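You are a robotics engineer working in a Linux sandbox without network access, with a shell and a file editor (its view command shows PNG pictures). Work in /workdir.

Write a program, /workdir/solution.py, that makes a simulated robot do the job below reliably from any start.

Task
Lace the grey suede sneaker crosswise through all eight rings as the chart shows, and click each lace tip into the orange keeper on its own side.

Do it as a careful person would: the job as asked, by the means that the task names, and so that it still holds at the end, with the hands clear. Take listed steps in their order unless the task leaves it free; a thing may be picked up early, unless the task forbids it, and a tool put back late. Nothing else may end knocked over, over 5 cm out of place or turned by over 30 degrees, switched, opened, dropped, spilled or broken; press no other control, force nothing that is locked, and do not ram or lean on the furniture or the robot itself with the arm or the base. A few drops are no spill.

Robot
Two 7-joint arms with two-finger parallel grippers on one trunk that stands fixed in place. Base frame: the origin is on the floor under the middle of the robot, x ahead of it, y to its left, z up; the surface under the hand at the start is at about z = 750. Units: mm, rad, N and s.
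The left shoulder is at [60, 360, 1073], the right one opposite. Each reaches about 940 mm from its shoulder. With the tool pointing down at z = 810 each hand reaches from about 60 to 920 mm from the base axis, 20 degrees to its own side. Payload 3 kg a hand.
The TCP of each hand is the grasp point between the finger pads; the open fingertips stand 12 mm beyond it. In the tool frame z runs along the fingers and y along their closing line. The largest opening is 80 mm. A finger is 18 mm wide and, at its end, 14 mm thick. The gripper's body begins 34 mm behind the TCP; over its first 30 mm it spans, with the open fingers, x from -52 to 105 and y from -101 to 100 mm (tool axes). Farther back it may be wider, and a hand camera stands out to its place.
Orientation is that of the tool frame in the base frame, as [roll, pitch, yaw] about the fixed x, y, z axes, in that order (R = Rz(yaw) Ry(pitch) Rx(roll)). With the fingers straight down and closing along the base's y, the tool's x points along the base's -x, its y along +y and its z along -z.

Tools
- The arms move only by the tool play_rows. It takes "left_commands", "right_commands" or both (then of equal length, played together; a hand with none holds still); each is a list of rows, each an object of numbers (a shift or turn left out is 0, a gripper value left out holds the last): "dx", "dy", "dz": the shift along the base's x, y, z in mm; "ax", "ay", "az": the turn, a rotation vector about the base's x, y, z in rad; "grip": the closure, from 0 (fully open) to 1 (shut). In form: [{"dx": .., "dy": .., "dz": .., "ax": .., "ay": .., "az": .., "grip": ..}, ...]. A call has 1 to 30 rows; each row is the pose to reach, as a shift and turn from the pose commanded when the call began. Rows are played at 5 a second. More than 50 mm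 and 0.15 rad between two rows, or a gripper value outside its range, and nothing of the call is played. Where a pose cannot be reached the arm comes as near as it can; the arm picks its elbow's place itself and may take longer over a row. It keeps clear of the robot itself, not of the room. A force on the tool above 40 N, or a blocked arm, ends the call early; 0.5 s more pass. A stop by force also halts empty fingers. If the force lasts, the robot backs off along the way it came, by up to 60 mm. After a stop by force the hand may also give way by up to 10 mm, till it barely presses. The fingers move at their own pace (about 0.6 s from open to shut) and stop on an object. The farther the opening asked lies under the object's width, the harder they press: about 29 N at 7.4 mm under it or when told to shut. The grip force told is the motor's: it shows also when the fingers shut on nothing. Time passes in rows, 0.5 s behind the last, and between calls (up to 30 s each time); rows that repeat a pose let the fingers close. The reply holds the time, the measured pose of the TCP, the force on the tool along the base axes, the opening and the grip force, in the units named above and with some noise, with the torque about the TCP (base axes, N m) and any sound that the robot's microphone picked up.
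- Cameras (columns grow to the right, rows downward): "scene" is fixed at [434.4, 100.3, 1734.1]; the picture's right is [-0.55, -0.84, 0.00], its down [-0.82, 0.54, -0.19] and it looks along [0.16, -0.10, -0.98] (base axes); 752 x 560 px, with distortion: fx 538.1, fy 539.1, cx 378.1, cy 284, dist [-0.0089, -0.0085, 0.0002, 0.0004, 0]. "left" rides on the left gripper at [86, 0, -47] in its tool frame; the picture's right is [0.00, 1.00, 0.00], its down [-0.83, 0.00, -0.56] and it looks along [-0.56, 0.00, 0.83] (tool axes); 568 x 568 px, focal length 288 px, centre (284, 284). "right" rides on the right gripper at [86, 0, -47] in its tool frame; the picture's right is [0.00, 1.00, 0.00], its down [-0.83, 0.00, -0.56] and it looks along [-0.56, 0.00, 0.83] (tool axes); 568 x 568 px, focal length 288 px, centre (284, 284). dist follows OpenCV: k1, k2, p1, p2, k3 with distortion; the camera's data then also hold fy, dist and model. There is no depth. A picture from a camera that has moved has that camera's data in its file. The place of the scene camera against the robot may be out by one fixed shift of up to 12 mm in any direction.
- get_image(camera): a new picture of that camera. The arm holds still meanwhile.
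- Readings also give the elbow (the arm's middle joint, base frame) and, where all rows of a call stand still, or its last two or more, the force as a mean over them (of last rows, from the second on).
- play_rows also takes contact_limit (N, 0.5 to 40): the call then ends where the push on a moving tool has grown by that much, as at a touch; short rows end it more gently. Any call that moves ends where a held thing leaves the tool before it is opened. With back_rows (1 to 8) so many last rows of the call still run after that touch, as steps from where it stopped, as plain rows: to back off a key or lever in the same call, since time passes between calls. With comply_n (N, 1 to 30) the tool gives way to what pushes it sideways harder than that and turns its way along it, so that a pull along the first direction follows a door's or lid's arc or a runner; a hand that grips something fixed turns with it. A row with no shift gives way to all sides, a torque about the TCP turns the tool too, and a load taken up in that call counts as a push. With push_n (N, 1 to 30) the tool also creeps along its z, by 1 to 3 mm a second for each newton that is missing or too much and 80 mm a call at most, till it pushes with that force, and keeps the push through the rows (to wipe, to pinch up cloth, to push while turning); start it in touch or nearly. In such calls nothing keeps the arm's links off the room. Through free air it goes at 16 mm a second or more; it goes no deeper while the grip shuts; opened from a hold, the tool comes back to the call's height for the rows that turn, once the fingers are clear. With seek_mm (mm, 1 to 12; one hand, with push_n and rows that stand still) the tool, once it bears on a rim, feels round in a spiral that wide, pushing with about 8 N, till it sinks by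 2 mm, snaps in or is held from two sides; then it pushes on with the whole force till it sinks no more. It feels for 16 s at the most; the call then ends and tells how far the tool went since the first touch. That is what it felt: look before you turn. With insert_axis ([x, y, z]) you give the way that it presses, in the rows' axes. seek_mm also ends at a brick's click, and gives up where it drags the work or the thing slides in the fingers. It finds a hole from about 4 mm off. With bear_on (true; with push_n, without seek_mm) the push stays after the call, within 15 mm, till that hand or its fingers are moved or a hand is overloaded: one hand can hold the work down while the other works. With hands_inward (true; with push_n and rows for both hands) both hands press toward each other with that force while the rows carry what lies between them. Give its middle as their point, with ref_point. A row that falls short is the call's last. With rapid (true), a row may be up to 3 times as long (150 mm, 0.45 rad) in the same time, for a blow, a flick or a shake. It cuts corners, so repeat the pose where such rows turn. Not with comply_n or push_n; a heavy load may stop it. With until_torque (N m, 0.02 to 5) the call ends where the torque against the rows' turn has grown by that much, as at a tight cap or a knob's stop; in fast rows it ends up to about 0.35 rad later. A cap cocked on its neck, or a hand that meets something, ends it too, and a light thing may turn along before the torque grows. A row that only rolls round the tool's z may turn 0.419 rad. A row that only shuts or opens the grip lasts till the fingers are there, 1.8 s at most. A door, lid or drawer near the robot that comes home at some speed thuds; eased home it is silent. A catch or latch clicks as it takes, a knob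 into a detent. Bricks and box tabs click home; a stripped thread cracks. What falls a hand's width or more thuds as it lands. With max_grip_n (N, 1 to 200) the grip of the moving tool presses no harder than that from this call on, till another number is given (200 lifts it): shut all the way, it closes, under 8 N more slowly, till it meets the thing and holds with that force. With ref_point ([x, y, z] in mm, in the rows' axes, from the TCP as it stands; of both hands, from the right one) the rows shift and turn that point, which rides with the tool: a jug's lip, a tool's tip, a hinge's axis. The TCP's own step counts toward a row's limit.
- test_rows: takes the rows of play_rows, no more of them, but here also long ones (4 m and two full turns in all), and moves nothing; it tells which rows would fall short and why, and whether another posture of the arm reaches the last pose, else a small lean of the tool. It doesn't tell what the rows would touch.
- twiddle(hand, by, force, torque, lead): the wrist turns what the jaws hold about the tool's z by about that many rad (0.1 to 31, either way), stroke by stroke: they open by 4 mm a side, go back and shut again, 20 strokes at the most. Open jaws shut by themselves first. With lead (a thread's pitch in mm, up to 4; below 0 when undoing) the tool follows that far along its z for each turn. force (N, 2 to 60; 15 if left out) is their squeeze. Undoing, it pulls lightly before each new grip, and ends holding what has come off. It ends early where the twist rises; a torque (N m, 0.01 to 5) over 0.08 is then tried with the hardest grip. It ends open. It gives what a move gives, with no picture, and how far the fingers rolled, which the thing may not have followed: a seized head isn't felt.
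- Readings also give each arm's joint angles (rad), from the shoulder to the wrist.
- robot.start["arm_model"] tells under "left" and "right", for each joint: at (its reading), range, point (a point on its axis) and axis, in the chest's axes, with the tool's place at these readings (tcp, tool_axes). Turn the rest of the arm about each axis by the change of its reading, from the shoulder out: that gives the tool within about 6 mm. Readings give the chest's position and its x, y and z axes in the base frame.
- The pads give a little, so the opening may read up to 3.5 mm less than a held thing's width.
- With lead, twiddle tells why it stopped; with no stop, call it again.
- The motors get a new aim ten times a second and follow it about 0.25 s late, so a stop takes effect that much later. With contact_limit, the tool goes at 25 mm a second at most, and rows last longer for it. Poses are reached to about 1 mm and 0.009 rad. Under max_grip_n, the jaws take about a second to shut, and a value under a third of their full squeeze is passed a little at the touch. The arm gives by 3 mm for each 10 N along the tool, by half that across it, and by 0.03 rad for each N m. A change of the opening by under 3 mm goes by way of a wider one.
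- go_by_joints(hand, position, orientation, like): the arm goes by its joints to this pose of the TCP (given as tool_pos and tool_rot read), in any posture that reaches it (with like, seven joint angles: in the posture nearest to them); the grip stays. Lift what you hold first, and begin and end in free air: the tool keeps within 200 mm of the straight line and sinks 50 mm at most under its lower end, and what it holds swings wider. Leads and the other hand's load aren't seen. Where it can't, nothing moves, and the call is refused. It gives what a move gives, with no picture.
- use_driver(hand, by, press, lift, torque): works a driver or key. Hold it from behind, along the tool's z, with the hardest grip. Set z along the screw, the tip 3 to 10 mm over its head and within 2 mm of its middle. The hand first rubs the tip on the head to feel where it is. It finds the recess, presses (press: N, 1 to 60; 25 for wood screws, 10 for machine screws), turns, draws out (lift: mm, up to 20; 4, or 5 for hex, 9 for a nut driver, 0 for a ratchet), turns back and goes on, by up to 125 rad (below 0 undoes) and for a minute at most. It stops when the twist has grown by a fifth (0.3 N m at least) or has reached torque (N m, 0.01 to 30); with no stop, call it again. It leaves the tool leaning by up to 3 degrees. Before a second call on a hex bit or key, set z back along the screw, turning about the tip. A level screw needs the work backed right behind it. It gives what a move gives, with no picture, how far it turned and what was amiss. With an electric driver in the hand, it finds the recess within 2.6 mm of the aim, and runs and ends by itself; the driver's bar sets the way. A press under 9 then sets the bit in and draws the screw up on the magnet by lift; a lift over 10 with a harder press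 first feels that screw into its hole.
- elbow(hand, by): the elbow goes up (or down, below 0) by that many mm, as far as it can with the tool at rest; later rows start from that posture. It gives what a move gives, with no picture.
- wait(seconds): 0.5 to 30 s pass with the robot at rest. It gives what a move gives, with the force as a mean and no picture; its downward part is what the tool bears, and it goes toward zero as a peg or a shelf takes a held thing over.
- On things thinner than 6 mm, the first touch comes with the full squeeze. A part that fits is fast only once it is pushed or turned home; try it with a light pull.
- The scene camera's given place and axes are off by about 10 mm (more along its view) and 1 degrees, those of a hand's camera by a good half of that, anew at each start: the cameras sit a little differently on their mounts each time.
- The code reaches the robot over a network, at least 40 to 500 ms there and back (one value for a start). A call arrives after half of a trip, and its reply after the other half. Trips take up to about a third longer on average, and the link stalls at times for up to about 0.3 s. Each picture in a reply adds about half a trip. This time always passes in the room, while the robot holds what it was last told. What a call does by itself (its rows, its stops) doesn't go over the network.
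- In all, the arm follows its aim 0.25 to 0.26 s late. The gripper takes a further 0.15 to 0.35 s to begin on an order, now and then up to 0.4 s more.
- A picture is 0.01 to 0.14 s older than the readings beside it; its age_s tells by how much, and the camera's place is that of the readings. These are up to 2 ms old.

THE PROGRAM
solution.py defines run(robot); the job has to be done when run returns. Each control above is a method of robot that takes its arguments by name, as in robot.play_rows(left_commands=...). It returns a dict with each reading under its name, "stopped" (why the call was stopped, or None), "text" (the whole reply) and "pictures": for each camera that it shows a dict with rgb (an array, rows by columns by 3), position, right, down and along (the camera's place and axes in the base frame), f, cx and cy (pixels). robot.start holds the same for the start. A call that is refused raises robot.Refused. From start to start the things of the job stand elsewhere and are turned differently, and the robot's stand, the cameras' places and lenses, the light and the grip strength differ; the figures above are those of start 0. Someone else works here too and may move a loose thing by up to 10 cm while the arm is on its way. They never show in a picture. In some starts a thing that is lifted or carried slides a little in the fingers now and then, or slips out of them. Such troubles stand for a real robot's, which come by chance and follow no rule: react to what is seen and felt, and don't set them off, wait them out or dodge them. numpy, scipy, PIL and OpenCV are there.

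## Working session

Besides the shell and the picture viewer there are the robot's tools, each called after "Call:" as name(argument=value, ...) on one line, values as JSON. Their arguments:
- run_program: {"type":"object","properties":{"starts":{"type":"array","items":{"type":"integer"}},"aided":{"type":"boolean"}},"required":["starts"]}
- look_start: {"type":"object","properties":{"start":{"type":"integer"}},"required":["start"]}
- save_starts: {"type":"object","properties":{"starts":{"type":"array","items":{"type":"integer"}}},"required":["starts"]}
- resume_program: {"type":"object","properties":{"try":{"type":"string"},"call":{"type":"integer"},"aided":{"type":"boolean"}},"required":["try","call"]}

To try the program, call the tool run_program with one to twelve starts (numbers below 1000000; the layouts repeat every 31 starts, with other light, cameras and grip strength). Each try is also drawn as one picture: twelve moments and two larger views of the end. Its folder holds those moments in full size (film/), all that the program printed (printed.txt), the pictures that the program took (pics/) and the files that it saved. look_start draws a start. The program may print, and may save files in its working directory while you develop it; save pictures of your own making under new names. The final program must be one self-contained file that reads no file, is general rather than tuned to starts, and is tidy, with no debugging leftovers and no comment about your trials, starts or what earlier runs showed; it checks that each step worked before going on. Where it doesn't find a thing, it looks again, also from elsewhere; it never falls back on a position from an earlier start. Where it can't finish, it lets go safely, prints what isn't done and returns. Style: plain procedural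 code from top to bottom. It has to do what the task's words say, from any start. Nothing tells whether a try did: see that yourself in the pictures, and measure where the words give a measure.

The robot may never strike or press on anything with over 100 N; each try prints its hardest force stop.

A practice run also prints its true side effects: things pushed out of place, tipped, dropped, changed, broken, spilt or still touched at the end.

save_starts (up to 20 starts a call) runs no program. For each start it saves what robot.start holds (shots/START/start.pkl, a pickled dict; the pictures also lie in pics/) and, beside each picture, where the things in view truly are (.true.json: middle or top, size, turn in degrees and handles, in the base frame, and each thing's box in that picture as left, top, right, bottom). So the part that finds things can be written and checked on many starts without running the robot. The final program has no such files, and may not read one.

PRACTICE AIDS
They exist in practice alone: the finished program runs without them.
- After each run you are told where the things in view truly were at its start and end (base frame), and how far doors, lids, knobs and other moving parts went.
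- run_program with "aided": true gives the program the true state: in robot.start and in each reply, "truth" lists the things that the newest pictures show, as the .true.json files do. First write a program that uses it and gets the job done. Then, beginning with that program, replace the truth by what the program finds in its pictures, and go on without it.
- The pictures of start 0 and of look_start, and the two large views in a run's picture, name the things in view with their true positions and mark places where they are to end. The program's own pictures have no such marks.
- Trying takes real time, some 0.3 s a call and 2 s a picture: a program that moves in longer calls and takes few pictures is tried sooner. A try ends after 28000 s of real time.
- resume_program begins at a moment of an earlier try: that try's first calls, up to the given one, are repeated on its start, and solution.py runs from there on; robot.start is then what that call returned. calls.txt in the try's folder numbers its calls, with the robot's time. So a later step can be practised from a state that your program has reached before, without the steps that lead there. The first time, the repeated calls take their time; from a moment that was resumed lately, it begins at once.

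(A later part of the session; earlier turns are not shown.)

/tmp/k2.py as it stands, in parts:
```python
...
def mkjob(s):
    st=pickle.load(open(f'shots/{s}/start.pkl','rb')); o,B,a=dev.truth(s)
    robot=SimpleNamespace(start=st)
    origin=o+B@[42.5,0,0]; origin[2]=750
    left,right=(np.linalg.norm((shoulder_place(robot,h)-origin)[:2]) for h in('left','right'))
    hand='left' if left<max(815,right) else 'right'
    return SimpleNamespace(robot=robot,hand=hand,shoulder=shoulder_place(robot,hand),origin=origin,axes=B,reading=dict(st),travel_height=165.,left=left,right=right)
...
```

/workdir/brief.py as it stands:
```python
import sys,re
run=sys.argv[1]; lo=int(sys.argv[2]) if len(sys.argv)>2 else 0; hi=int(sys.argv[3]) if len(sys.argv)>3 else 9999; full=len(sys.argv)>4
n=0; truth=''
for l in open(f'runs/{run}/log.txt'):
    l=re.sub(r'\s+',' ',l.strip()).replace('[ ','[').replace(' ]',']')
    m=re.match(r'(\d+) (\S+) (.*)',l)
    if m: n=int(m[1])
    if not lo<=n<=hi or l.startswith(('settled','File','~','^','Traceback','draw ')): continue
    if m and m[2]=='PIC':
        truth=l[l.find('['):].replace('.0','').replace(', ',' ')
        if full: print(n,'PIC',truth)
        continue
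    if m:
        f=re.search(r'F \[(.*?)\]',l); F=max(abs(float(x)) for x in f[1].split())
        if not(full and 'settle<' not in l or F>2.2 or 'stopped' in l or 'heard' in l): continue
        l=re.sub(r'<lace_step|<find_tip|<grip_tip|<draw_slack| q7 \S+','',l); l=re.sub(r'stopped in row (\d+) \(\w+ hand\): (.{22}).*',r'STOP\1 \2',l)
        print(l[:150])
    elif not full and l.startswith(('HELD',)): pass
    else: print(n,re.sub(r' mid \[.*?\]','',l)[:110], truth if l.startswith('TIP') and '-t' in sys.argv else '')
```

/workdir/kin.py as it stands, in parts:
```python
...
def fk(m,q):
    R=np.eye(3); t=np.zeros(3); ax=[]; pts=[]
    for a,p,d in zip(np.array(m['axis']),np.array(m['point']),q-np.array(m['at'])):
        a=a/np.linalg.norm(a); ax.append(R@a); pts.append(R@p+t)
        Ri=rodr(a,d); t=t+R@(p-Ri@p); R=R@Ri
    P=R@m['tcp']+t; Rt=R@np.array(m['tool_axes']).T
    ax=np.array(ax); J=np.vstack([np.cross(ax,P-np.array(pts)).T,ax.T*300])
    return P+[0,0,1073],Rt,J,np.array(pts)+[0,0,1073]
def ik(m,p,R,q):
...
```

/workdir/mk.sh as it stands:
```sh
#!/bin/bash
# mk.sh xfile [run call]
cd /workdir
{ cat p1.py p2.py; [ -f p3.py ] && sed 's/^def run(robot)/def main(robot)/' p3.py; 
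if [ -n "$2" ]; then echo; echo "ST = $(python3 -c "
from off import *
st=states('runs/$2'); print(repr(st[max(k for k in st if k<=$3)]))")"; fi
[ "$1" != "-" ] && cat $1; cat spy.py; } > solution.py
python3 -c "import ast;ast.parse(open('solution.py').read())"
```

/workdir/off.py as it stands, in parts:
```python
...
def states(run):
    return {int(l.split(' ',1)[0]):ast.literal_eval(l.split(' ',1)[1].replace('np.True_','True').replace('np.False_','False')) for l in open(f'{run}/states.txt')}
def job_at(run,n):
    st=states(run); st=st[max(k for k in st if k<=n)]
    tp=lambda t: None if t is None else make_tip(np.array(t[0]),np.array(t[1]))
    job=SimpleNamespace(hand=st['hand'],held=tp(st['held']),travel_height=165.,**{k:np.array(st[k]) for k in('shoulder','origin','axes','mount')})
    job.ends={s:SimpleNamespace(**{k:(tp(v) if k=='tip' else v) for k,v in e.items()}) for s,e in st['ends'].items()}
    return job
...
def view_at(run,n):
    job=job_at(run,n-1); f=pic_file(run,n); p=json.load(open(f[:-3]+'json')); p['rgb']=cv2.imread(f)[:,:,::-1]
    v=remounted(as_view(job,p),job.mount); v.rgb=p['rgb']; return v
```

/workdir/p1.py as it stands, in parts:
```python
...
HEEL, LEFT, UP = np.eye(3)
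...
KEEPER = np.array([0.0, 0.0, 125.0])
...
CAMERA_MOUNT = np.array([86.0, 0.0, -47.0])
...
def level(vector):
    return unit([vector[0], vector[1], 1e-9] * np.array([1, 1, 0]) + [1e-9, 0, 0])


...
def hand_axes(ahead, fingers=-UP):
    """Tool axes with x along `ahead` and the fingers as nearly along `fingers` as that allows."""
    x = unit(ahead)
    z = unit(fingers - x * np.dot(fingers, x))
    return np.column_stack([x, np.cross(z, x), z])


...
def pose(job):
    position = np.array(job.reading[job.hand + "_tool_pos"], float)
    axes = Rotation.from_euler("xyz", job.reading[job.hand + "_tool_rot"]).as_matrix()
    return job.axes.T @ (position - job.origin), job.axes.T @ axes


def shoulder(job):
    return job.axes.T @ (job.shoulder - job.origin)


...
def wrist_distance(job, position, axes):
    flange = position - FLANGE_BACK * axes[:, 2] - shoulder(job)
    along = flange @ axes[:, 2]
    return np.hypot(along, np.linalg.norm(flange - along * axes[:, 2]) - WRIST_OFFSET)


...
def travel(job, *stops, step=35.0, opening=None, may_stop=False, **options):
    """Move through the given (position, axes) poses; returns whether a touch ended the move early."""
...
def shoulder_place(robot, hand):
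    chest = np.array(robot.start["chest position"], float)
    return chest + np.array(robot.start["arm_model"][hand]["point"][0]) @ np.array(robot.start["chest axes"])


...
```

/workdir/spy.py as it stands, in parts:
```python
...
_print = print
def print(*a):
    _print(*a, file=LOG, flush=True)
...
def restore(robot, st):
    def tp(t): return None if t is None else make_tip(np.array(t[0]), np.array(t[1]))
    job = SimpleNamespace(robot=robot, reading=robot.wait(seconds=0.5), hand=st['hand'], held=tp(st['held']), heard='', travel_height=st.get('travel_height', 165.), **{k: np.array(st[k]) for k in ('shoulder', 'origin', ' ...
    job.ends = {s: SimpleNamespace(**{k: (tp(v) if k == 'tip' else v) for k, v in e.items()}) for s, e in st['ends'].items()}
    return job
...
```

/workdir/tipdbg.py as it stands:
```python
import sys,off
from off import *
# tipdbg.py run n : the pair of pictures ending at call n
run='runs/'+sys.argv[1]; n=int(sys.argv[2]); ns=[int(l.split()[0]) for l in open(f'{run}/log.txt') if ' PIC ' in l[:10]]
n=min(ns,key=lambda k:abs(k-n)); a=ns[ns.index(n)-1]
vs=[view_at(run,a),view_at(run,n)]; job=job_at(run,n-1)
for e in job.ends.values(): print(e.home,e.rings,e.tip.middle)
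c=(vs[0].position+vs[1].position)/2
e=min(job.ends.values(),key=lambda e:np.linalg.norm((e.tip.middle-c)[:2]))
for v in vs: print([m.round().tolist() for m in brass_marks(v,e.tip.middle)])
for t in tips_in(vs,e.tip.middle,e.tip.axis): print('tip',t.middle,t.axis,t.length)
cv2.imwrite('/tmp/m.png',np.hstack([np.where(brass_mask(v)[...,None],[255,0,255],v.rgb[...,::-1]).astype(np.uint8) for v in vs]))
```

View /tmp/m.png

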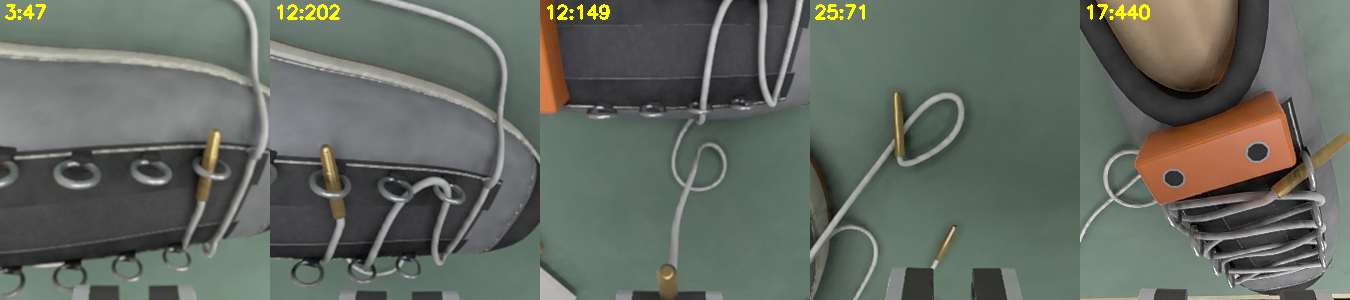

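```bash
cd /workdir; cat > /tmp/s.py <<'E'
import glob,re,numpy as np
for run in sorted(glob.glob('runs/0[12][90]_*')):
    if run[5:8] not in('019','020'): continue
    L=[re.sub(r'\s+',' ',l).replace('[ ','[') for l in open(run+'/log.txt')]
    z=[];g=[];weak=[];prev=None
    for i,l in enumerate(L):
        m=re.match(r'(\d+) t\d+ (\S*) ?p \[(.*?)\].* w (\S+) g (\S+)',l)
        if m:
            p=np.array(m[3].split(),float); w=float(m[4]); gg=float(m[5])
            if m[2].startswith('grip_tip') and 'stopped' in l and p[2]<13.8: z.append('%.1f'%p[2])
            if 2.6<w<6:
                if gg<15 and prev and 2.6<prev[1]<6: weak.append(f'{m[1]}{m[2][:4]}:{gg:.0f}')
                g.append(gg)
            prev=(m[1],w)
    print(run[5:],'z',' '.join(z[:8]),'| g %.0f'%np.median(g),'weak',' '.join(weak[:12]))
E
python3 /tmp/s.py; cat > /tmp/k5.py <<'E'
exec(open('/tmp/k2.py').read().split("if __name__")[0])
for s in range(31):
    job=mkjob(s); line=''
    for hand in('left','right'):
        job.hand=hand; job.shoulder=shoulder_place(job.robot,hand)
        line+=' | %s sh(%4.0f,%4.0f)'%(hand[0],*shoulder(job)[:2])
        for u in(-160,-100,-40):
            a=hand_axes(LEFT); line+=' %3d'%max([v for v in range(-200,400,5) if wrist_distance(job,np.array([u,v,12.5]),a)<705],default=-999)
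    if job.left>730: print('%2d L%.0f R%.0f'%(s,job.left,job.right),line)
E
python3 /tmp/k5.py
```

```text
019_start0 z 12.6 12.4 | g 29 weak 
019_start12 z 13.2 13.1 12.9 13.0 13.2 13.2 12.9 12.9 | g 34 weak 156grip:8 157draw:8 158draw:8 159draw:8 160draw:8 161draw:8 162put_:8 163put_:8 164surv:7 166put_:8 168put_:8 169put_:8
019_start17 z 12.4 12.3 12.4 12.3 12.1 12.2 12.3 12.2 | g 21 weak 319grip:6 320shif:6 321shif:6 322lay_:6 323lay_:6 371grip:6 372draw:6 373draw:6 374lay_:6 375lay_:6
019_start21 z 11.8 12.1 11.8 12.0 12.0 | g 23 weak 
019_start25 z 12.5 12.5 12.4 12.6 12.2 12.5 12.5 12.5 | g 27 weak 
019_start7 z 13.0 12.8 12.9 12.9 12.6 | g 33 weak 
020_start0 z 11.5 11.5 11.5 | g 29 weak 257grip:6 258:5 259put_:5 260surv:5 262put_:5 264put_:5 265put_:5 266sett:5 267push:5
020_start12 z 12.3 12.2 12.3 12.4 | g 34 weak 56grip:13 57draw:13 58draw:12 59lay_:13 60lay_:13 127grip:6 128draw:6 129draw:6 130draw:6 131draw:7 132draw:7 133put_:7
020_start17 z 12.4 12.4 12.3 12.2 12.1 12.4 12.4 12.3 | g 21 weak 
020_start25 z 12.5 | g 27 weak 
020_start3 z 12.0 | g 43 weak 
020_start7 z 12.4 | g 33 weak 157grip:6 158shif:6 159shif:6 160lay_:6 161lay_:6 162lay_:6 163lay_:6
 0 L736 R665  | l sh(-654,-338) 270 215 150 | r sh( -12,-665) 105 115 115
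 1 L765 R643  | l sh(-722,-252) 295 225 135 | r sh(-112,-633) 150 150 145
 2 L739 R559  | l sh(-720, 166) 395 395 395 | r sh(-339,-445) 320 300 280
 3 L770 R720  | l sh(-769, -36) 395 375 255 | r sh(-356,-626) 130 115  90
 4 L751 R602  | l sh(-684,-309) 275 215 140 | r sh( -27,-602) 170 180 180
 5 L791 R692  | l sh(-780,-128) 350 260 130 | r sh(-271,-637) 140 125 110
 7 L840 R616  | l sh(-836,  78) 395 350 -999 | r sh(-383,-482) 270 250 220
 8 L840 R626  | l sh(-839,  21) 395 285 -999 | r sh(-358,-514) 245 225 200
 9 L776 R771  | l sh(-767,-120) 375 290 175 | r sh(-334,-695)  70  50  30
10 L768 R693  | l sh(-768, -32) 395 380 260 | r sh(-334,-607) 155 140 120
11 L785 R659  | l sh(-775, 127) 395 395 395 | r sh(-426,-503) 235 210 180
12 L794 R602  | l sh(-728,-317) 225 155  60 | r sh( -65,-598) 180 185 185
13 L846 R597  | l sh(-813,-233) 200  95 -95 | r sh(-177,-571) 210 210 200
14 L750 R629  | l sh(-726,-189) 350 280 190 | r sh(-144,-613) 170 170 165
17 L759 R556  | l sh(-718, 246) 395 395 395 | r sh(-391,-395) 355 330 305
18 L766 R787  | l sh(-766, -11) 395 395 285 | r sh(-440,-652)  80  55  20
20 L798 R726  | l sh(-798,  16) 395 375 220 | r sh(-417,-595) 145 120  90
21 L800 R805  | l sh(-795,  88) 395 395 300 | r sh(-549,-589)  90  55   5
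23 L756 R713  | l sh(-755, -35) 395 395 285 | r sh(-342,-625) 135 120  95
25 L890 R656  | l sh(-816,-356)  75 -35 -999 | r sh(-153,-637) 145 145 135
26 L753 R773  | l sh(-749, -69) 395 370 265 | r sh(-368,-680)  75  55  30
28 L790 R650  | l sh(-756,-228) 280 200  90 | r sh(-159,-631) 150 150 145
29 L757 R712  | l sh(-756,  45) 395 395 365 | r sh(-407,-585) 160 135 105
30 L731 R769  | l sh(-682,-262) 320 265 190 | r sh(-156,-753)  30  30  20
```

```bash
cd /workdir; cat > /tmp/s.py <<'E'
import sys; sys.path.insert(0,'/workdir')
from off import *
import re
for run in sorted(glob.glob('runs/0[12][890]_*')):
    if run[5:8] not in('018','019','020'): continue
    st=states(run); job=job_at(run,30); D=[]
    for l in open(run+'/log.txt'):
        l=re.sub(r'\s+',' ',l).replace('[ ','[')
        m=re.match(r'(\d+) t\d+ (\S*) ?p \[(.*?)\] az (\S+) .* q7 (\S+)',l)
        if m and int(m[1])>20 and re.match('tips_near|grip_tip|lay_down|free_spot|survey',m[2]):
            p=np.array(m[3].split(),float); az=float(m[4]); q7=float(m[5])
            o=p-shoulder(job); rel=az-np.degrees(np.arctan2(o[1],o[0]))
            # gap (q7=pi) lies at this angle from outward
            D.append(((rel-np.degrees(q7)+180+180)%360-180,q7,np.linalg.norm(o[:2])))
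    D=np.array(D); near=D[abs(D[:,1])>2.2]
    print(run[5:],job.hand[0],'gap',np.percentile(D[:,0],[2,50,98]).round(),'near',np.percentile(near[:,0],[0,50,100]).round() if len(near) else '', 'q7 %.2f %.2f'%(D[:,1].min(),D[:,1].max()))
E
python3 /tmp/s.py | awk 'NR%2==0 || /r gap/'; grep -E "^(6[0-3]) " runs/020_start7/log.txt | cut -c1-330 | sed 's/  */ /g';  for a in "019_start12 15[3-6]" "020_start0 25[4-7]" "020_start12 12[4-7]" "020_start17 30[1-4]"; do set -- $a; grep -E "^$2 " runs/$1/log.txt | sed 's/  */ /g; s/<grip_tip//; s/q7.*//' | cut -c1-110; done
```

```text
018_start12 l gap [-15.   1.  15.] near [-26.  -0.  10.] q7 -3.02 1.58
018_start21 l gap [-10.   4.  14.] near [-8. -7. -5.] q7 -3.36 2.02
018_start25 r gap [-175.    9.  149.] near [-88. -16.  35.] q7 -3.29 1.93
018_start3 l gap [-20.  -3.  15.] near [-25. -21. -14.] q7 -3.12 1.72
018_start7 r gap [-147.   30.  135.] near [-49.  16.  52.] q7 -3.49 0.98
018_start9 l gap [-24.  -5.   7.] near [-24. -19.  -8.] q7 -3.25 1.89
019_start12 l gap [-8.  1. 13.] near [-3.  1.  3.] q7 -2.33 1.61
019_start21 l gap [-9.  2. 13.] near [-15.  -7.  -1.] q7 -2.92 2.02
019_start25 r gap [-176.   28.  177.] near [-81.   8.  56.] q7 -3.65 2.07
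019_start7 r gap [-178.  -19.   84.] near [-33. -20.  53.] q7 -3.49 1.52
020_start12 l gap [-7.  2. 16.] near  q7 -2.15 1.42
020_start25 r gap [-170.  -24.  167.] near [-24.  -7.   9.] q7 -3.20 1.54
020_start7 r gap [-174.  -19.  134.] near [-19.   6.  53.] q7 -3.49 2.07
60 t90 grip_tip<grip_tip<draw_out p [-102.4 42.8 86.5] az 84 F [ 0.2 1. -0.5] w 3.6 g 33.2 q7 -2.64 
61 t92 draw_out p [-100.7 45.8 89.8] az 78 F [ 1.2 -0.3 0.4] w 3.6 g 32.8 q7 -2.55 
62 t96 draw_out p [-90.6 89.3 92.3] az 78 F [-0.6 -0.1 0.1] w 3.6 g 33.3 q7 -2.59 
63 t101 lay_down<draw_out p [-103.1 193.4 73.6] az 90 F [ 0.7 0.4 -0.5] w 3.5 g 32.5 q7 -3.02 
153 t331 grip_tip p [ -31.2 -128.8 12.9] az -69 F [0.6 0.1 1.2] w 13.1 g 0.1 
154 t332 grip_tip p [ -30.9 -128.8 13. ] az -69 F [-0.7 0.1 0.3] w 13.2 g 0.1 
155 t334 grip_tip p [ -31. -128.7 13. ] az -69 F [-0.3 0.4 -0.1] w 4.6 g 7.7 
156 t336 grip_tip p [ -31. -128.7 13. ] az -69 F [ 0.4 -0.3 0.1] w 4.6 g 8.3 
254 t466 grip_tip p [-125.9 -134.9 12.7] az -156 F [0.3 0.3 0.8] w 30.2 g 0.0 
255 t467 grip_tip p [-123.1 -135.2 11.4] az -156 F [0.3 0.1 0.7] w 30.2 g 0.2 
256 t470 grip_tip p [-123.3 -135.1 11.4] az -156 F [-0.1 0.2 0.4] w 4.7 g 5.0 
257 t471 grip_tip p [-123.3 -135.1 11.4] az -156 F [-0.4 0.5 0.3] w 4.7 g 5.5 
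124 t243 grip_tip p [-105.6 121.7 12.3] az 106 F [-0.2 1.2 1. ] w 21.6 g 0.0 
125 t245 grip_tip p [-105.5 121.9 12.3] az 106 F [0.2 1.1 0.2] w 21.6 g 0.1 
126 t247 grip_tip p [-105.5 121.7 12.3] az 106 F [ 0.2 0.4 -0.4] w 4.4 g 6.7 
127 t248 grip_tip p [-105.4 121.7 12.3] az 106 F [-0.7 -0.7 0.2] w 4.4 g 6.2 
301 t581 grip_tip p [-131.2 127.1 12.7] az 90 F [-0.5 -0.1 0.4] w 22.2 g 0.0 
302 t582 grip_tip p [-131. 126.8 12.4] az 90 F [0.2 0. 0.9] w 22.3 g 0.4 
303 t585 grip_tip p [-131.1 126.9 12.4] az 90 F [ 0.2 -0.8 0.5] w 4.4 g 7.4 
304 t586 grip_tip p [-131.1 126.9 12.4] az 90 F [-0.5 -0.1 0.1] w 4.2 g 20.6 
```

```bash
cd /workdir; grep -E "^ *(63|67|68|176)\b" runs/020_start7/calls.txt | cut -c1-300; grep -E "^(6[3-9]|17[2-7]) " runs/020_start7/log.txt | cut -c1-200 | sed 's/  */ /g'; python3 -c "
import cv2,glob,numpy as np
fs=sorted(glob.glob('runs/020_start7/film/*.png')); print([f[-11:] for f in fs])
cv2.imwrite('/tmp/m.png',np.hstack([cv2.resize(cv2.imread(f),None,fx=.55,fy=.55) for f in (fs[3],fs[4],fs[-2])]))"
```

```text
63 101.2 s play_rows
67 112.4 s play_rows
68 116.8 s play_rows
176 327.1 s play_rows
63 t101 lay_down<draw_out p [-103.1 193.4 73.6] az 90 F [ 0.7 0.4 -0.5] w 3.5 g 32.5 q7 -3.02 
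64 t103 let_go p [-103. 193.6 73.3] az 90 F [-0.5 0.4 -0.3] w 3.5 g 33.6 q7 -3.02 
65 t105 free_spot<let_go p [-74.2 184. 247.5] az 70 F [-0.6 0.4 -0.2] w 3.7 g 32.9 q7 -2.74 
66 PIC free_spot<let_go [([-140.0, 135.0, 3.0], 90), ([-80.0, 166.0, 241.0], 92)]
67 t112 lay_down<let_go p [-117.4 158.9 88.9] az 96 F [0.1 0.1 0.8] w 3.7 g 33.1 q7 -3.04 
68 t117 lay_down<let_go p [-121.3 192.7 23.9] az 96 F [-0.1 0.2 -0.5] w 3.7 g 32.9 q7 -3.09 
69 t118 set_opening<release<let_go p [-121.3 192.8 24.1] az 96 F [0.2 0.1 0.2] w 13.7 g 0.1 q7 -3.09 
172 t316 tips_near<find_tip<find_tip p [-72.7 173.7 99.7] az 90 F [-1. -0.3 0.2] w 13.7 g 0.0 q7 -3.06 
173 PIC tips_near<find_tip<find_tip [([-114.0, 272.0, 3.0], 90), ([-170.0, 311.0, 3.0], 90)]
174 t321 tips_near<find_tip<find_tip p [-84.8 166.5 165.7] az -53 F [0.5 0.2 0. ] w 29.7 g 0.1 q7 -0.55 
175 t326 tips_near<find_tip<find_tip p [-95. 160. 165.4] az 164 F [-0.1 -0.6 -0.2] w 29.7 g 0.0 q7 1.94 
176 t327 tips_near<find_tip<find_tip p [-94.8 157.4 155.2] az 152 F [-0.2 0.5 -0.1] w 29.7 g 0.0 q7 2.07 
177 t329 let_go p [-94.5 157.1 154.8] az 152 F [ 0.2 -0.2 -0.3] w 29.7 g 0.1 q7 2.07 
['m/00_0s.png', '/01_18s.png', '/02_48s.png', '/03_67s.png', '/04_83s.png', '05_101s.png', '06_134s.png', '07_165s.png', '08_195s.png', '09_235s.png', '10_295s.png', '11_339s.png']
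```

View /tmp/m.png

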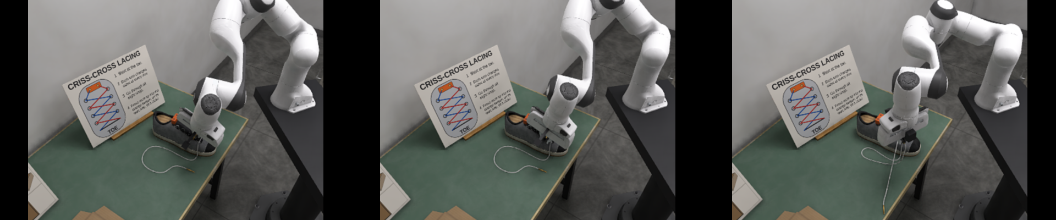

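```bash
cd /workdir; cat > x6.py <<'E'

def main(robot):
    job = restore(robot, ST)
    def show():
        _print(pose(job)[0], np.round(job.reading['right_joint angles'], 2).tolist(), job.reading['right_elbow'])
    show()
    _print(np.round(robot.start['arm_model']['right']['range'], 2).tolist() if 'arm_model' in robot.start else '')
    p, R = pose(job)
    for v in (190, 215, 240):
        d = job.axes @ (np.array([-103, v, 40]) - p); t = job.axes @ Rotation.from_matrix(hand_axes(LEFT) @ R.T).as_rotvec()
        r = robot.test_rows(right_commands=[dict(zip(("dx", "dy", "dz", "ax", "ay", "az"), map(float, np.r_[d, t])))])
        _print(v, r['text'][:400])
    for v in (170, 190, 210, 230):
        try: travel(job, (np.array([-103, v, 70.]), hand_axes(LEFT)), step=6, contact_limit=3.5, may_stop=True)
        except Trouble as t: _print(t)
        show()
    _print([l for l in job.reading['text'].split('\n') if not l.startswith(('left', 'right', 'chest'))])
E
./mk.sh x6.py 020_start7 62
```

```text
(no output)
```

Call:
resume_program(try="020_start7", call=62, aided=true)

```text
start 7: the program ran to its end; ended at 105 s after 8 calls; force stops 0; side effects: lace tip right is still touched; picture: runs/021_start7/film.png
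truly, at the start (base frame, mm): white shoelace middle [712.0, -110.0, 757.0]; brass lace tip middle [637.0, -34.0, 753.0], turned -129.0 degrees; white shoelace middle [559.0, -302.0, 757.0]; brass lace tip middle [468.0, -245.0, 753.0], turned -129.0 degrees; grey suede sneaker middle [628.0, -200.0, 812.0], turned -129.0 degrees
truly, at the end (base frame, mm): white shoelace middle [712.0, -110.0, 757.0]; brass lace tip middle [637.0, -34.0, 753.0], turned -129.0 degrees; white shoelace middle [575.0, -194.0, 784.0]; brass lace tip middle [693.0, -26.0, 813.0], turned 141.0 degrees; grey suede sneaker middle [628.0, -200.0, 812.0], turned -129.0 degrees; brown card box lid flap middle [954.0, 113.0, 751.0], turned to 0.0 degrees (shut 90.0, open 0.0); brown card box right lid wing middle [946.0, 246.0, 751.0], turned to 0.0 degrees (shut 90.0, open 0.0); brown card box lid middle [1019.0, 177.0, 751.0], turned to 0.0 degrees (shut 90.0, open 0.0); brown card box left lid wing middle [1087.0, 104.0, 751.0], turned to 0.0 degrees (shut 90.0, open 0.0); lacing chart middle [875.0, -382.0, 892.0], turned -147.0 degrees
truly, parts that move: brown card box lid flap turns from 90 (shut) to 0 (open) degrees: 0 at the start, 0 to 0 on the way, 0 at the end; brown card box right lid wing turns from 90 (shut) to 0 (open) degrees: 0 at the start, 0 to 0 on the way, 0 at the end; brown card box lid turns from 90 (shut) to 0 (open) degrees: 0 at the start, 0 to 0 on the way, 0 at the end; brown card box left lid wing turns from 90 (shut) to 0 (open) degrees: 0 at the start, 0 to 0 on the way, 0 at the end
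[-90.5  89.1  92.2] [2.69, -0.94, -2.1, 1.86, -1.3, 1.01, -2.59] [341.4, -415.4, 1224.0]
[[-2.86, 2.86], [-1.73, 1.73], [-2.86, 2.86], [0.1, 3.04], [-2.86, 2.86], [-0.58, 3.12], [-3.65, 2.08]]
190 every row is in reach
215 right hand would fall short: row 1 (row 1: joint 1, 2 at its end (1 is at the shoulder); short by 24.0 mm and 0.052 rad; another posture of the arm reaches the last pose)
240 right hand would fall short: row 1 (row 1: joint 1, 2 at its end (1 is at the shoulder); short by 48.0 mm and 0.105 rad; another posture of the arm reaches the last pose)
[-103.6  170.6   69.5] [2.86, -1.26, -2.01, 1.44, -1.18, 1.21, -3.03] [380.8, -376.2, 1132.0]
[-102.2  189.6   70. ] [2.86, -1.49, -1.76, 1.32, -1.44, 1.41, -3.02] [386.1, -369.8, 1078.2]
[-101.3  193.9   70.1] [2.86, -1.64, -1.59, 1.3, -1.64, 1.53, -3.02] [387.9, -367.3, 1047.6]
a pose was out of reach
[-101.2  194.    70.4] [2.86, -1.64, -1.59, 1.3, -1.64, 1.53, -3.02] [387.9, -367.3, 1047.6]
['clock: 104.7']
calls 8 cpu 0
```

```bash
cd /workdir; cat kin.py | head -40; cat > /tmp/k6.py <<'E'
exec(open('/tmp/k2.py').read().split("if __name__")[0])
np.set_printoptions(precision=2)
for s in (0,21,17,7,25):
    job=mkjob(s); m=job.robot.start['arm_model'][job.hand]; q=np.array(m['at'])
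    if s in(0,7): print(np.array(m['axis']).round(2).tolist(), q)
    up=hand_axes(level(shoulder(job))); p=KEEPER+up@[150,0,-260]-up@CAMERA_MOUNT
    b=job.origin-job.shoulder; 
    q0=np.array([0,0.3,0,1.8,0,1.2,0.]); 
    q,e=kin.ik(m,job.origin+job.axes@p,job.axes@up,q0); print(s,job.hand,'bearing %.2f'%np.arctan2(b[1],b[0]),q,'%.1f'%e,kin.fk(m,q)[3][3])
E
python3 /tmp/k6.py
```

```text
import numpy as np
from scipy.spatial.transform import Rotation
def rodr(a,t):
    K=np.array([[0,-a[2],a[1]],[a[2],0,-a[0]],[-a[1],a[0],0]]); return np.eye(3)+np.sin(t)*K+(1-np.cos(t))*K@K
def fk(m,q):
    R=np.eye(3); t=np.zeros(3); ax=[]; pts=[]
    for a,p,d in zip(np.array(m['axis']),np.array(m['point']),q-np.array(m['at'])):
        a=a/np.linalg.norm(a); ax.append(R@a); pts.append(R@p+t)
        Ri=rodr(a,d); t=t+R@(p-Ri@p); R=R@Ri
    P=R@m['tcp']+t; Rt=R@np.array(m['tool_axes']).T
    ax=np.array(ax); J=np.vstack([np.cross(ax,P-np.array(pts)).T,ax.T*300])
    return P+[0,0,1073],Rt,J,np.array(pts)+[0,0,1073]
def ik(m,p,R,q):
    lo,hi=np.array(m['range']).T; q=np.clip(np.array(q,float),lo+.03,hi-.03)
    for i in range(80):
        P,Rt,J,_=fk(m,q); e=np.r_[p-P,300*Rotation.from_matrix(R@Rt.T).as_rotvec()]
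        n=np.linalg.norm(e)
        if n<0.5: break
        e*=min(1,80/n); act=np.ones(7)
        for _ in range(2):
            Ja=J*act; dq=Ja.T@np.linalg.solve(Ja@Ja.T+100*np.eye(6),e)
            bad=((q+dq<lo+.03)|(q+dq>hi-.03))
            if not bad.any(): break
            act[bad]=0
        q=np.clip(q+dq,lo+.03,hi-.03)
    return q,n
[[0.0, 0.0, -1.0], [0.13, 0.99, 0.0], [0.12, -0.02, -0.99], [0.24, 0.97, 0.01], [-0.89, 0.22, 0.39], [0.24, 0.97, 0.0], [0.0, 0.0, 1.0]] [ 0.13 -0.12  0.11  2.09  0.02  1.17  0.24]
0 left bearing -0.62 [ 0.38  0.39  0.29  1.51 -0.12  1.26  0.07] 0.0 [ 231.    265.58 1334.74]
21 left bearing -0.46 [ 0.33  0.65  0.2   1.09 -0.12  1.41  0.05] 0.2 [ 296.11  260.77 1275.63]
17 left bearing -0.80 [ 0.52  0.49  0.37  1.38 -0.18  1.31  0.1 ] 0.0 [ 232.74  226.82 1316.1 ]
[[0.0, 0.0, 1.0], [-0.06, 1.0, 0.0], [-0.58, -0.04, 0.81], [-0.13, 0.99, -0.05], [0.91, 0.1, -0.41], [-0.1, 0.99, 0.0], [0.0, 0.0, -1.0]] [ 0.06 -0.62  0.08  2.61  0.05  1.15  0.11]
7 right bearing 0.22 [ 0.11 -0.    0.11  2.03  0.    1.12  0.  ] 0.3 [ 140.1  -342.17 1389.07]
25 right bearing 0.17 [ 0.09  0.12  0.08  1.87 -0.01  1.15  0.01] 0.0 [ 178.2  -342.86 1376.95]
```

```bash
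cd /workdir; python3 brief.py 020_start17 418 484 f | grep -vE "tips_near p" | cut -c1-110 | sed 's/(\[-1[01][0-9] 29[0-9] 3\] 90)//' | awk '!/PIC/ || NR%4==0' ; for n in 432 436 440; do python3 tipdbg.py 020_start17 $n | grep tip; done; python3 brief.py 020_start0 534 572 f | cut -c1-110 | grep -vE "click_in p.* (1[6-9][0-9]|2[0-9][0-9])\.[0-9]?\]" | sed 's/the force.*//' | head -24
```

```text
418 t835 survey_shoe<put_through p [-37.8 60. 206.2] az -87 F [0.1 -0.5 -0.2] w 4.0 g 21.2
419 shoe [0.2 0.3 0.] 0.01 0.3 
420 t839 put_through p [-43.5 6.2 140.1] az -87 F [0.2 0.1 -0.1] w 4.0 g 20.4
421 hold 0.0 
422 t840 put_through p [-42.2 6.2 140.] az -87 F [-1.1 -0.2 0.] w 4.0 g 21.5
423 t843 put_through p [-36.5 1.8 123.5] az -80 F [-0.4 -0.2 -0.6] w 4.0 g 20.7
427 t849 push_nose<put_through p [-32.6 -15.1 116.9] az -80 F [0.3 -0.1 -0.8] w 4.0 g 21.2
428 t850 set_opening<release<put_through p [-32. -15.6 116.7] az -80 F [-0.7 0.3 0.6] w 8.5 g 0.1
429 t852 put_through p [-41.5 -23.5 141.6] az -80 F [0.8 -0.3 0.6] w 8.1 g 0.0
431 PIC [([-103 272 3] 90) ([-22 -31 102] 67)]
440 PIC [([-103 272 3] 90) ([-22 -31 102] 67)]
449 PIC [([-103 272 3] 90) ([-22 -31 102] 67)]
458 PIC [([-103 272 3] 90) ([-22 -31 102] 67)]
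466 Trying again: a lace tip does not come to rest. 
467 t918 let_go p [-53.4 -3.7 149.6] az -94 F [0.1 0.6 0.9] w 30.2 g 0.0
468 t920 set_opening<let_go p [-53.4 -3.7 149.6] az -94 F [0.4 0.3 0.4] w 14.3 g 0.0
469 t922 let_go p [-53.2 -3.5 178.6] az -94 F [0.1 -0.2 0.6] w 14.3 g 0.1
470 t925 view_keeper<measure_shoe p [24.8 -8. 219.3] az 161 F [0.3 -0.1 0.1] w 80.0 g 0.1
471 shoe [2.2 -0. 0.] 0.28 2.3 
475 PIC [([-104 272 3] 90) ([-25 -31 102] 67)]
484 PIC [([-104 272 3] 90) ([-25 -31 102] 67)]
tip [-22.7 -29.9 102.3] [ 0.2 -0.9 -0.4] 36.612750357461316
534 PIC [([-245 245 2] 90) ([-1 -14 132] 0)]
534 TIP 1 rings 4 nose [-255.4 259.8 2.5] axis [-66. 75. 0.] len 35.4 
535 t980 grip_tip p [-238.2 228.2 227.6] az -82 F [-0.1 0.9 -0.9] w 22.1 g 0.1 ['stops so far: 2, the hardest 
536 t983 grip_tip p [-234.1 235.1 28.4] az -49 F [-0.2 -0.8 0.] w 22.1 g 0.0 ['stops so far: 2, the hardest at
537 t985 grip_tip p [-235.5 237.8 13.4] az -49 F [-0.8 -0.3 -0.6] w 22.1 g 0.1 ['stops so far: 2, the hardest 
538 t988 grip_tip p [-235.4 237.8 13.6] az -48 F [-0.7 0.9 0.2] w 4.4 g 7.4 ['stops so far: 2, the hardest at 
539 t989 grip_tip p [-235.4 237.8 13.5] az -48 F [0. -0.6 0.6] w 4.1 g 29.1 ['stops so far: 2, the hardest at 
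539 HELD [-26.9 0. 16.8] [-98. -0. 20.] 
540 t992 p [-234.9 236.3 149.8] az -48 F [-0.1 1.4 -0.3] w 4.1 g 29.2 ['stops so far: 2, the hardest at 40 N']
543 PIC [([-64 56 223] 79) ([-1 -14 132] 0)]
543 shoe [-0.1 -0.2 0.] 0.00 0.2 
545 t1003 click_in p [-8.1 20.1 158.7] az -42 F [0.5 0.2 -0.1] w 4.1 g 29.1 ['stops so far: 2, the hardest at 
548 t1008 click_in p [-7.5 21.9 154.4] az -44 F [-1.1 0.7 1.] w 4.1 g 29.0 STOP12 
549 t1009 click_in p [-5.8 18.6 159.1] az -44 F [0.4 -0.2 0.1] w 4.1 g 29.1 ['stops so far: 2, the hardest at 
554 t1016 click_in p [-6.2 17.6 154.4] az -43 F [-0.2 -0.9 1.2] w 4.1 g 29.4 STOP11 
555 t1017 click_in p [-10. 23.5 159.3] az -43 F [-0.5 -0.1 -0.8] w 4.1 g 29.5 ['stops so far: 2, the hardest a
560 t1024 click_in p [-10.2 23.8 154.6] az -45 F [1.2 0.3 0.8] w 4.1 g 29.0 STOP11 
561 t1025 click_in p [-6.8 21.1 159.7] az -43 F [0.3 -0.4 -0.3] w 4.1 g 28.9 ['stops so far: 2, the hardest at
563 t1029 click_in p [-4.7 22.2 154.5] az -42 F [-0.6 0.5 1.4] w 4.1 g 29.2 STOP10 
564 t1030 click_in p [-10.1 17.9 158.9] az -43 F [0.4 0.7 -1.2] w 4.1 g 28.9 ['stops so far: 2, the hardest at
569 t1037 click_in p [-9. 19. 147.8] az -42 F [3. 1.8 0.] w 4.1 g 29.4 ['stops so far: 2, the hardest at 40 N'
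570 t1038 click_in p [-9.3 18.6 146.9] az -46 F [5.7 3.2 2.1] w 4.1 g 29.2 ['stops so far: 2, the hardest at 4
571 t1040 click_in p [-8.9 19.2 144.6] az -43 F [4.1 2.2 7.2] w 3.8 g 28.9 ['heard: snap', 'stops so far: 2, t
572 t1042 set_opening<release<click_in p [-8.9 19.2 144.3] az -43 F [0.5 -0.1 0.1] w 11.2 g 0.1 ['stops so far
```

```bash
cd /workdir; python3 tipdbg.py 020_start17 433 | tail -3 | cut -c1-300; python3 -c "
import cv2,numpy as np
from off import *
m=cv2.imread('/tmp/m.png'); a=view_at('runs/020_start17',431).rgb[...,::-1]; b=view_at('runs/020_start17',433).rgb[...,::-1]
cv2.imwrite('/tmp/m.png',cv2.resize(np.hstack([m[150:350,230:430],a[150:350,230:430],m[150:350,568+120:568+320],b[150:350,120:320]]),None,fx=1.6,fy=1.6))"
```

```text
-1 3 [-26.5 -26.4 104.5]
[[[192.0, 220.0], [226.0, 307.0]], [[189.0, 404.0], [130.0, 368.0]], [[124.0, 529.0], [89.0, 569.0]], [[567.0, 408.0], [447.0, 387.0]], [[104.0, 305.0], [20.0, 316.0]], [[122.0, 332.0], [29.0, 337.0]]]
[[[347.0, 217.0], [381.0, 327.0]], [[153.0, 533.0], [125.0, 569.0]], [[267.0, 325.0], [135.0, 339.0]]]
```

View /tmp/m.png

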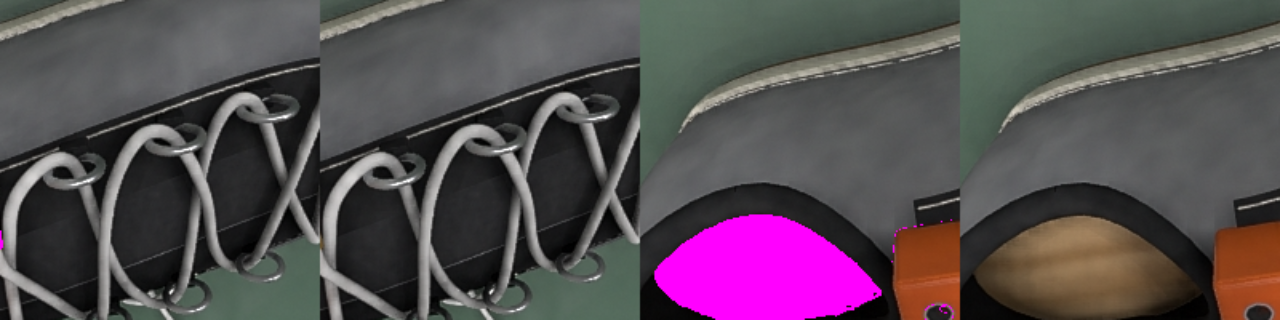

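```bash
cd /workdir; python3 tipdbg.py 020_start17 433 >/dev/null; python3 -c "
import cv2,numpy as np
from off import *
m=cv2.imread('/tmp/m.png'); a=view_at('runs/020_start17',431).rgb[...,::-1]; b=view_at('runs/020_start17',433).rgb[...,::-1]
cv2.imwrite('/tmp/m.png',cv2.resize(np.hstack([m[190:350,130:290],a[190:350,130:290],m[190:350,568+290:568+450],b[190:350,290:450]]),None,fx=2,fy=2))"
```

```text
(no output)
```

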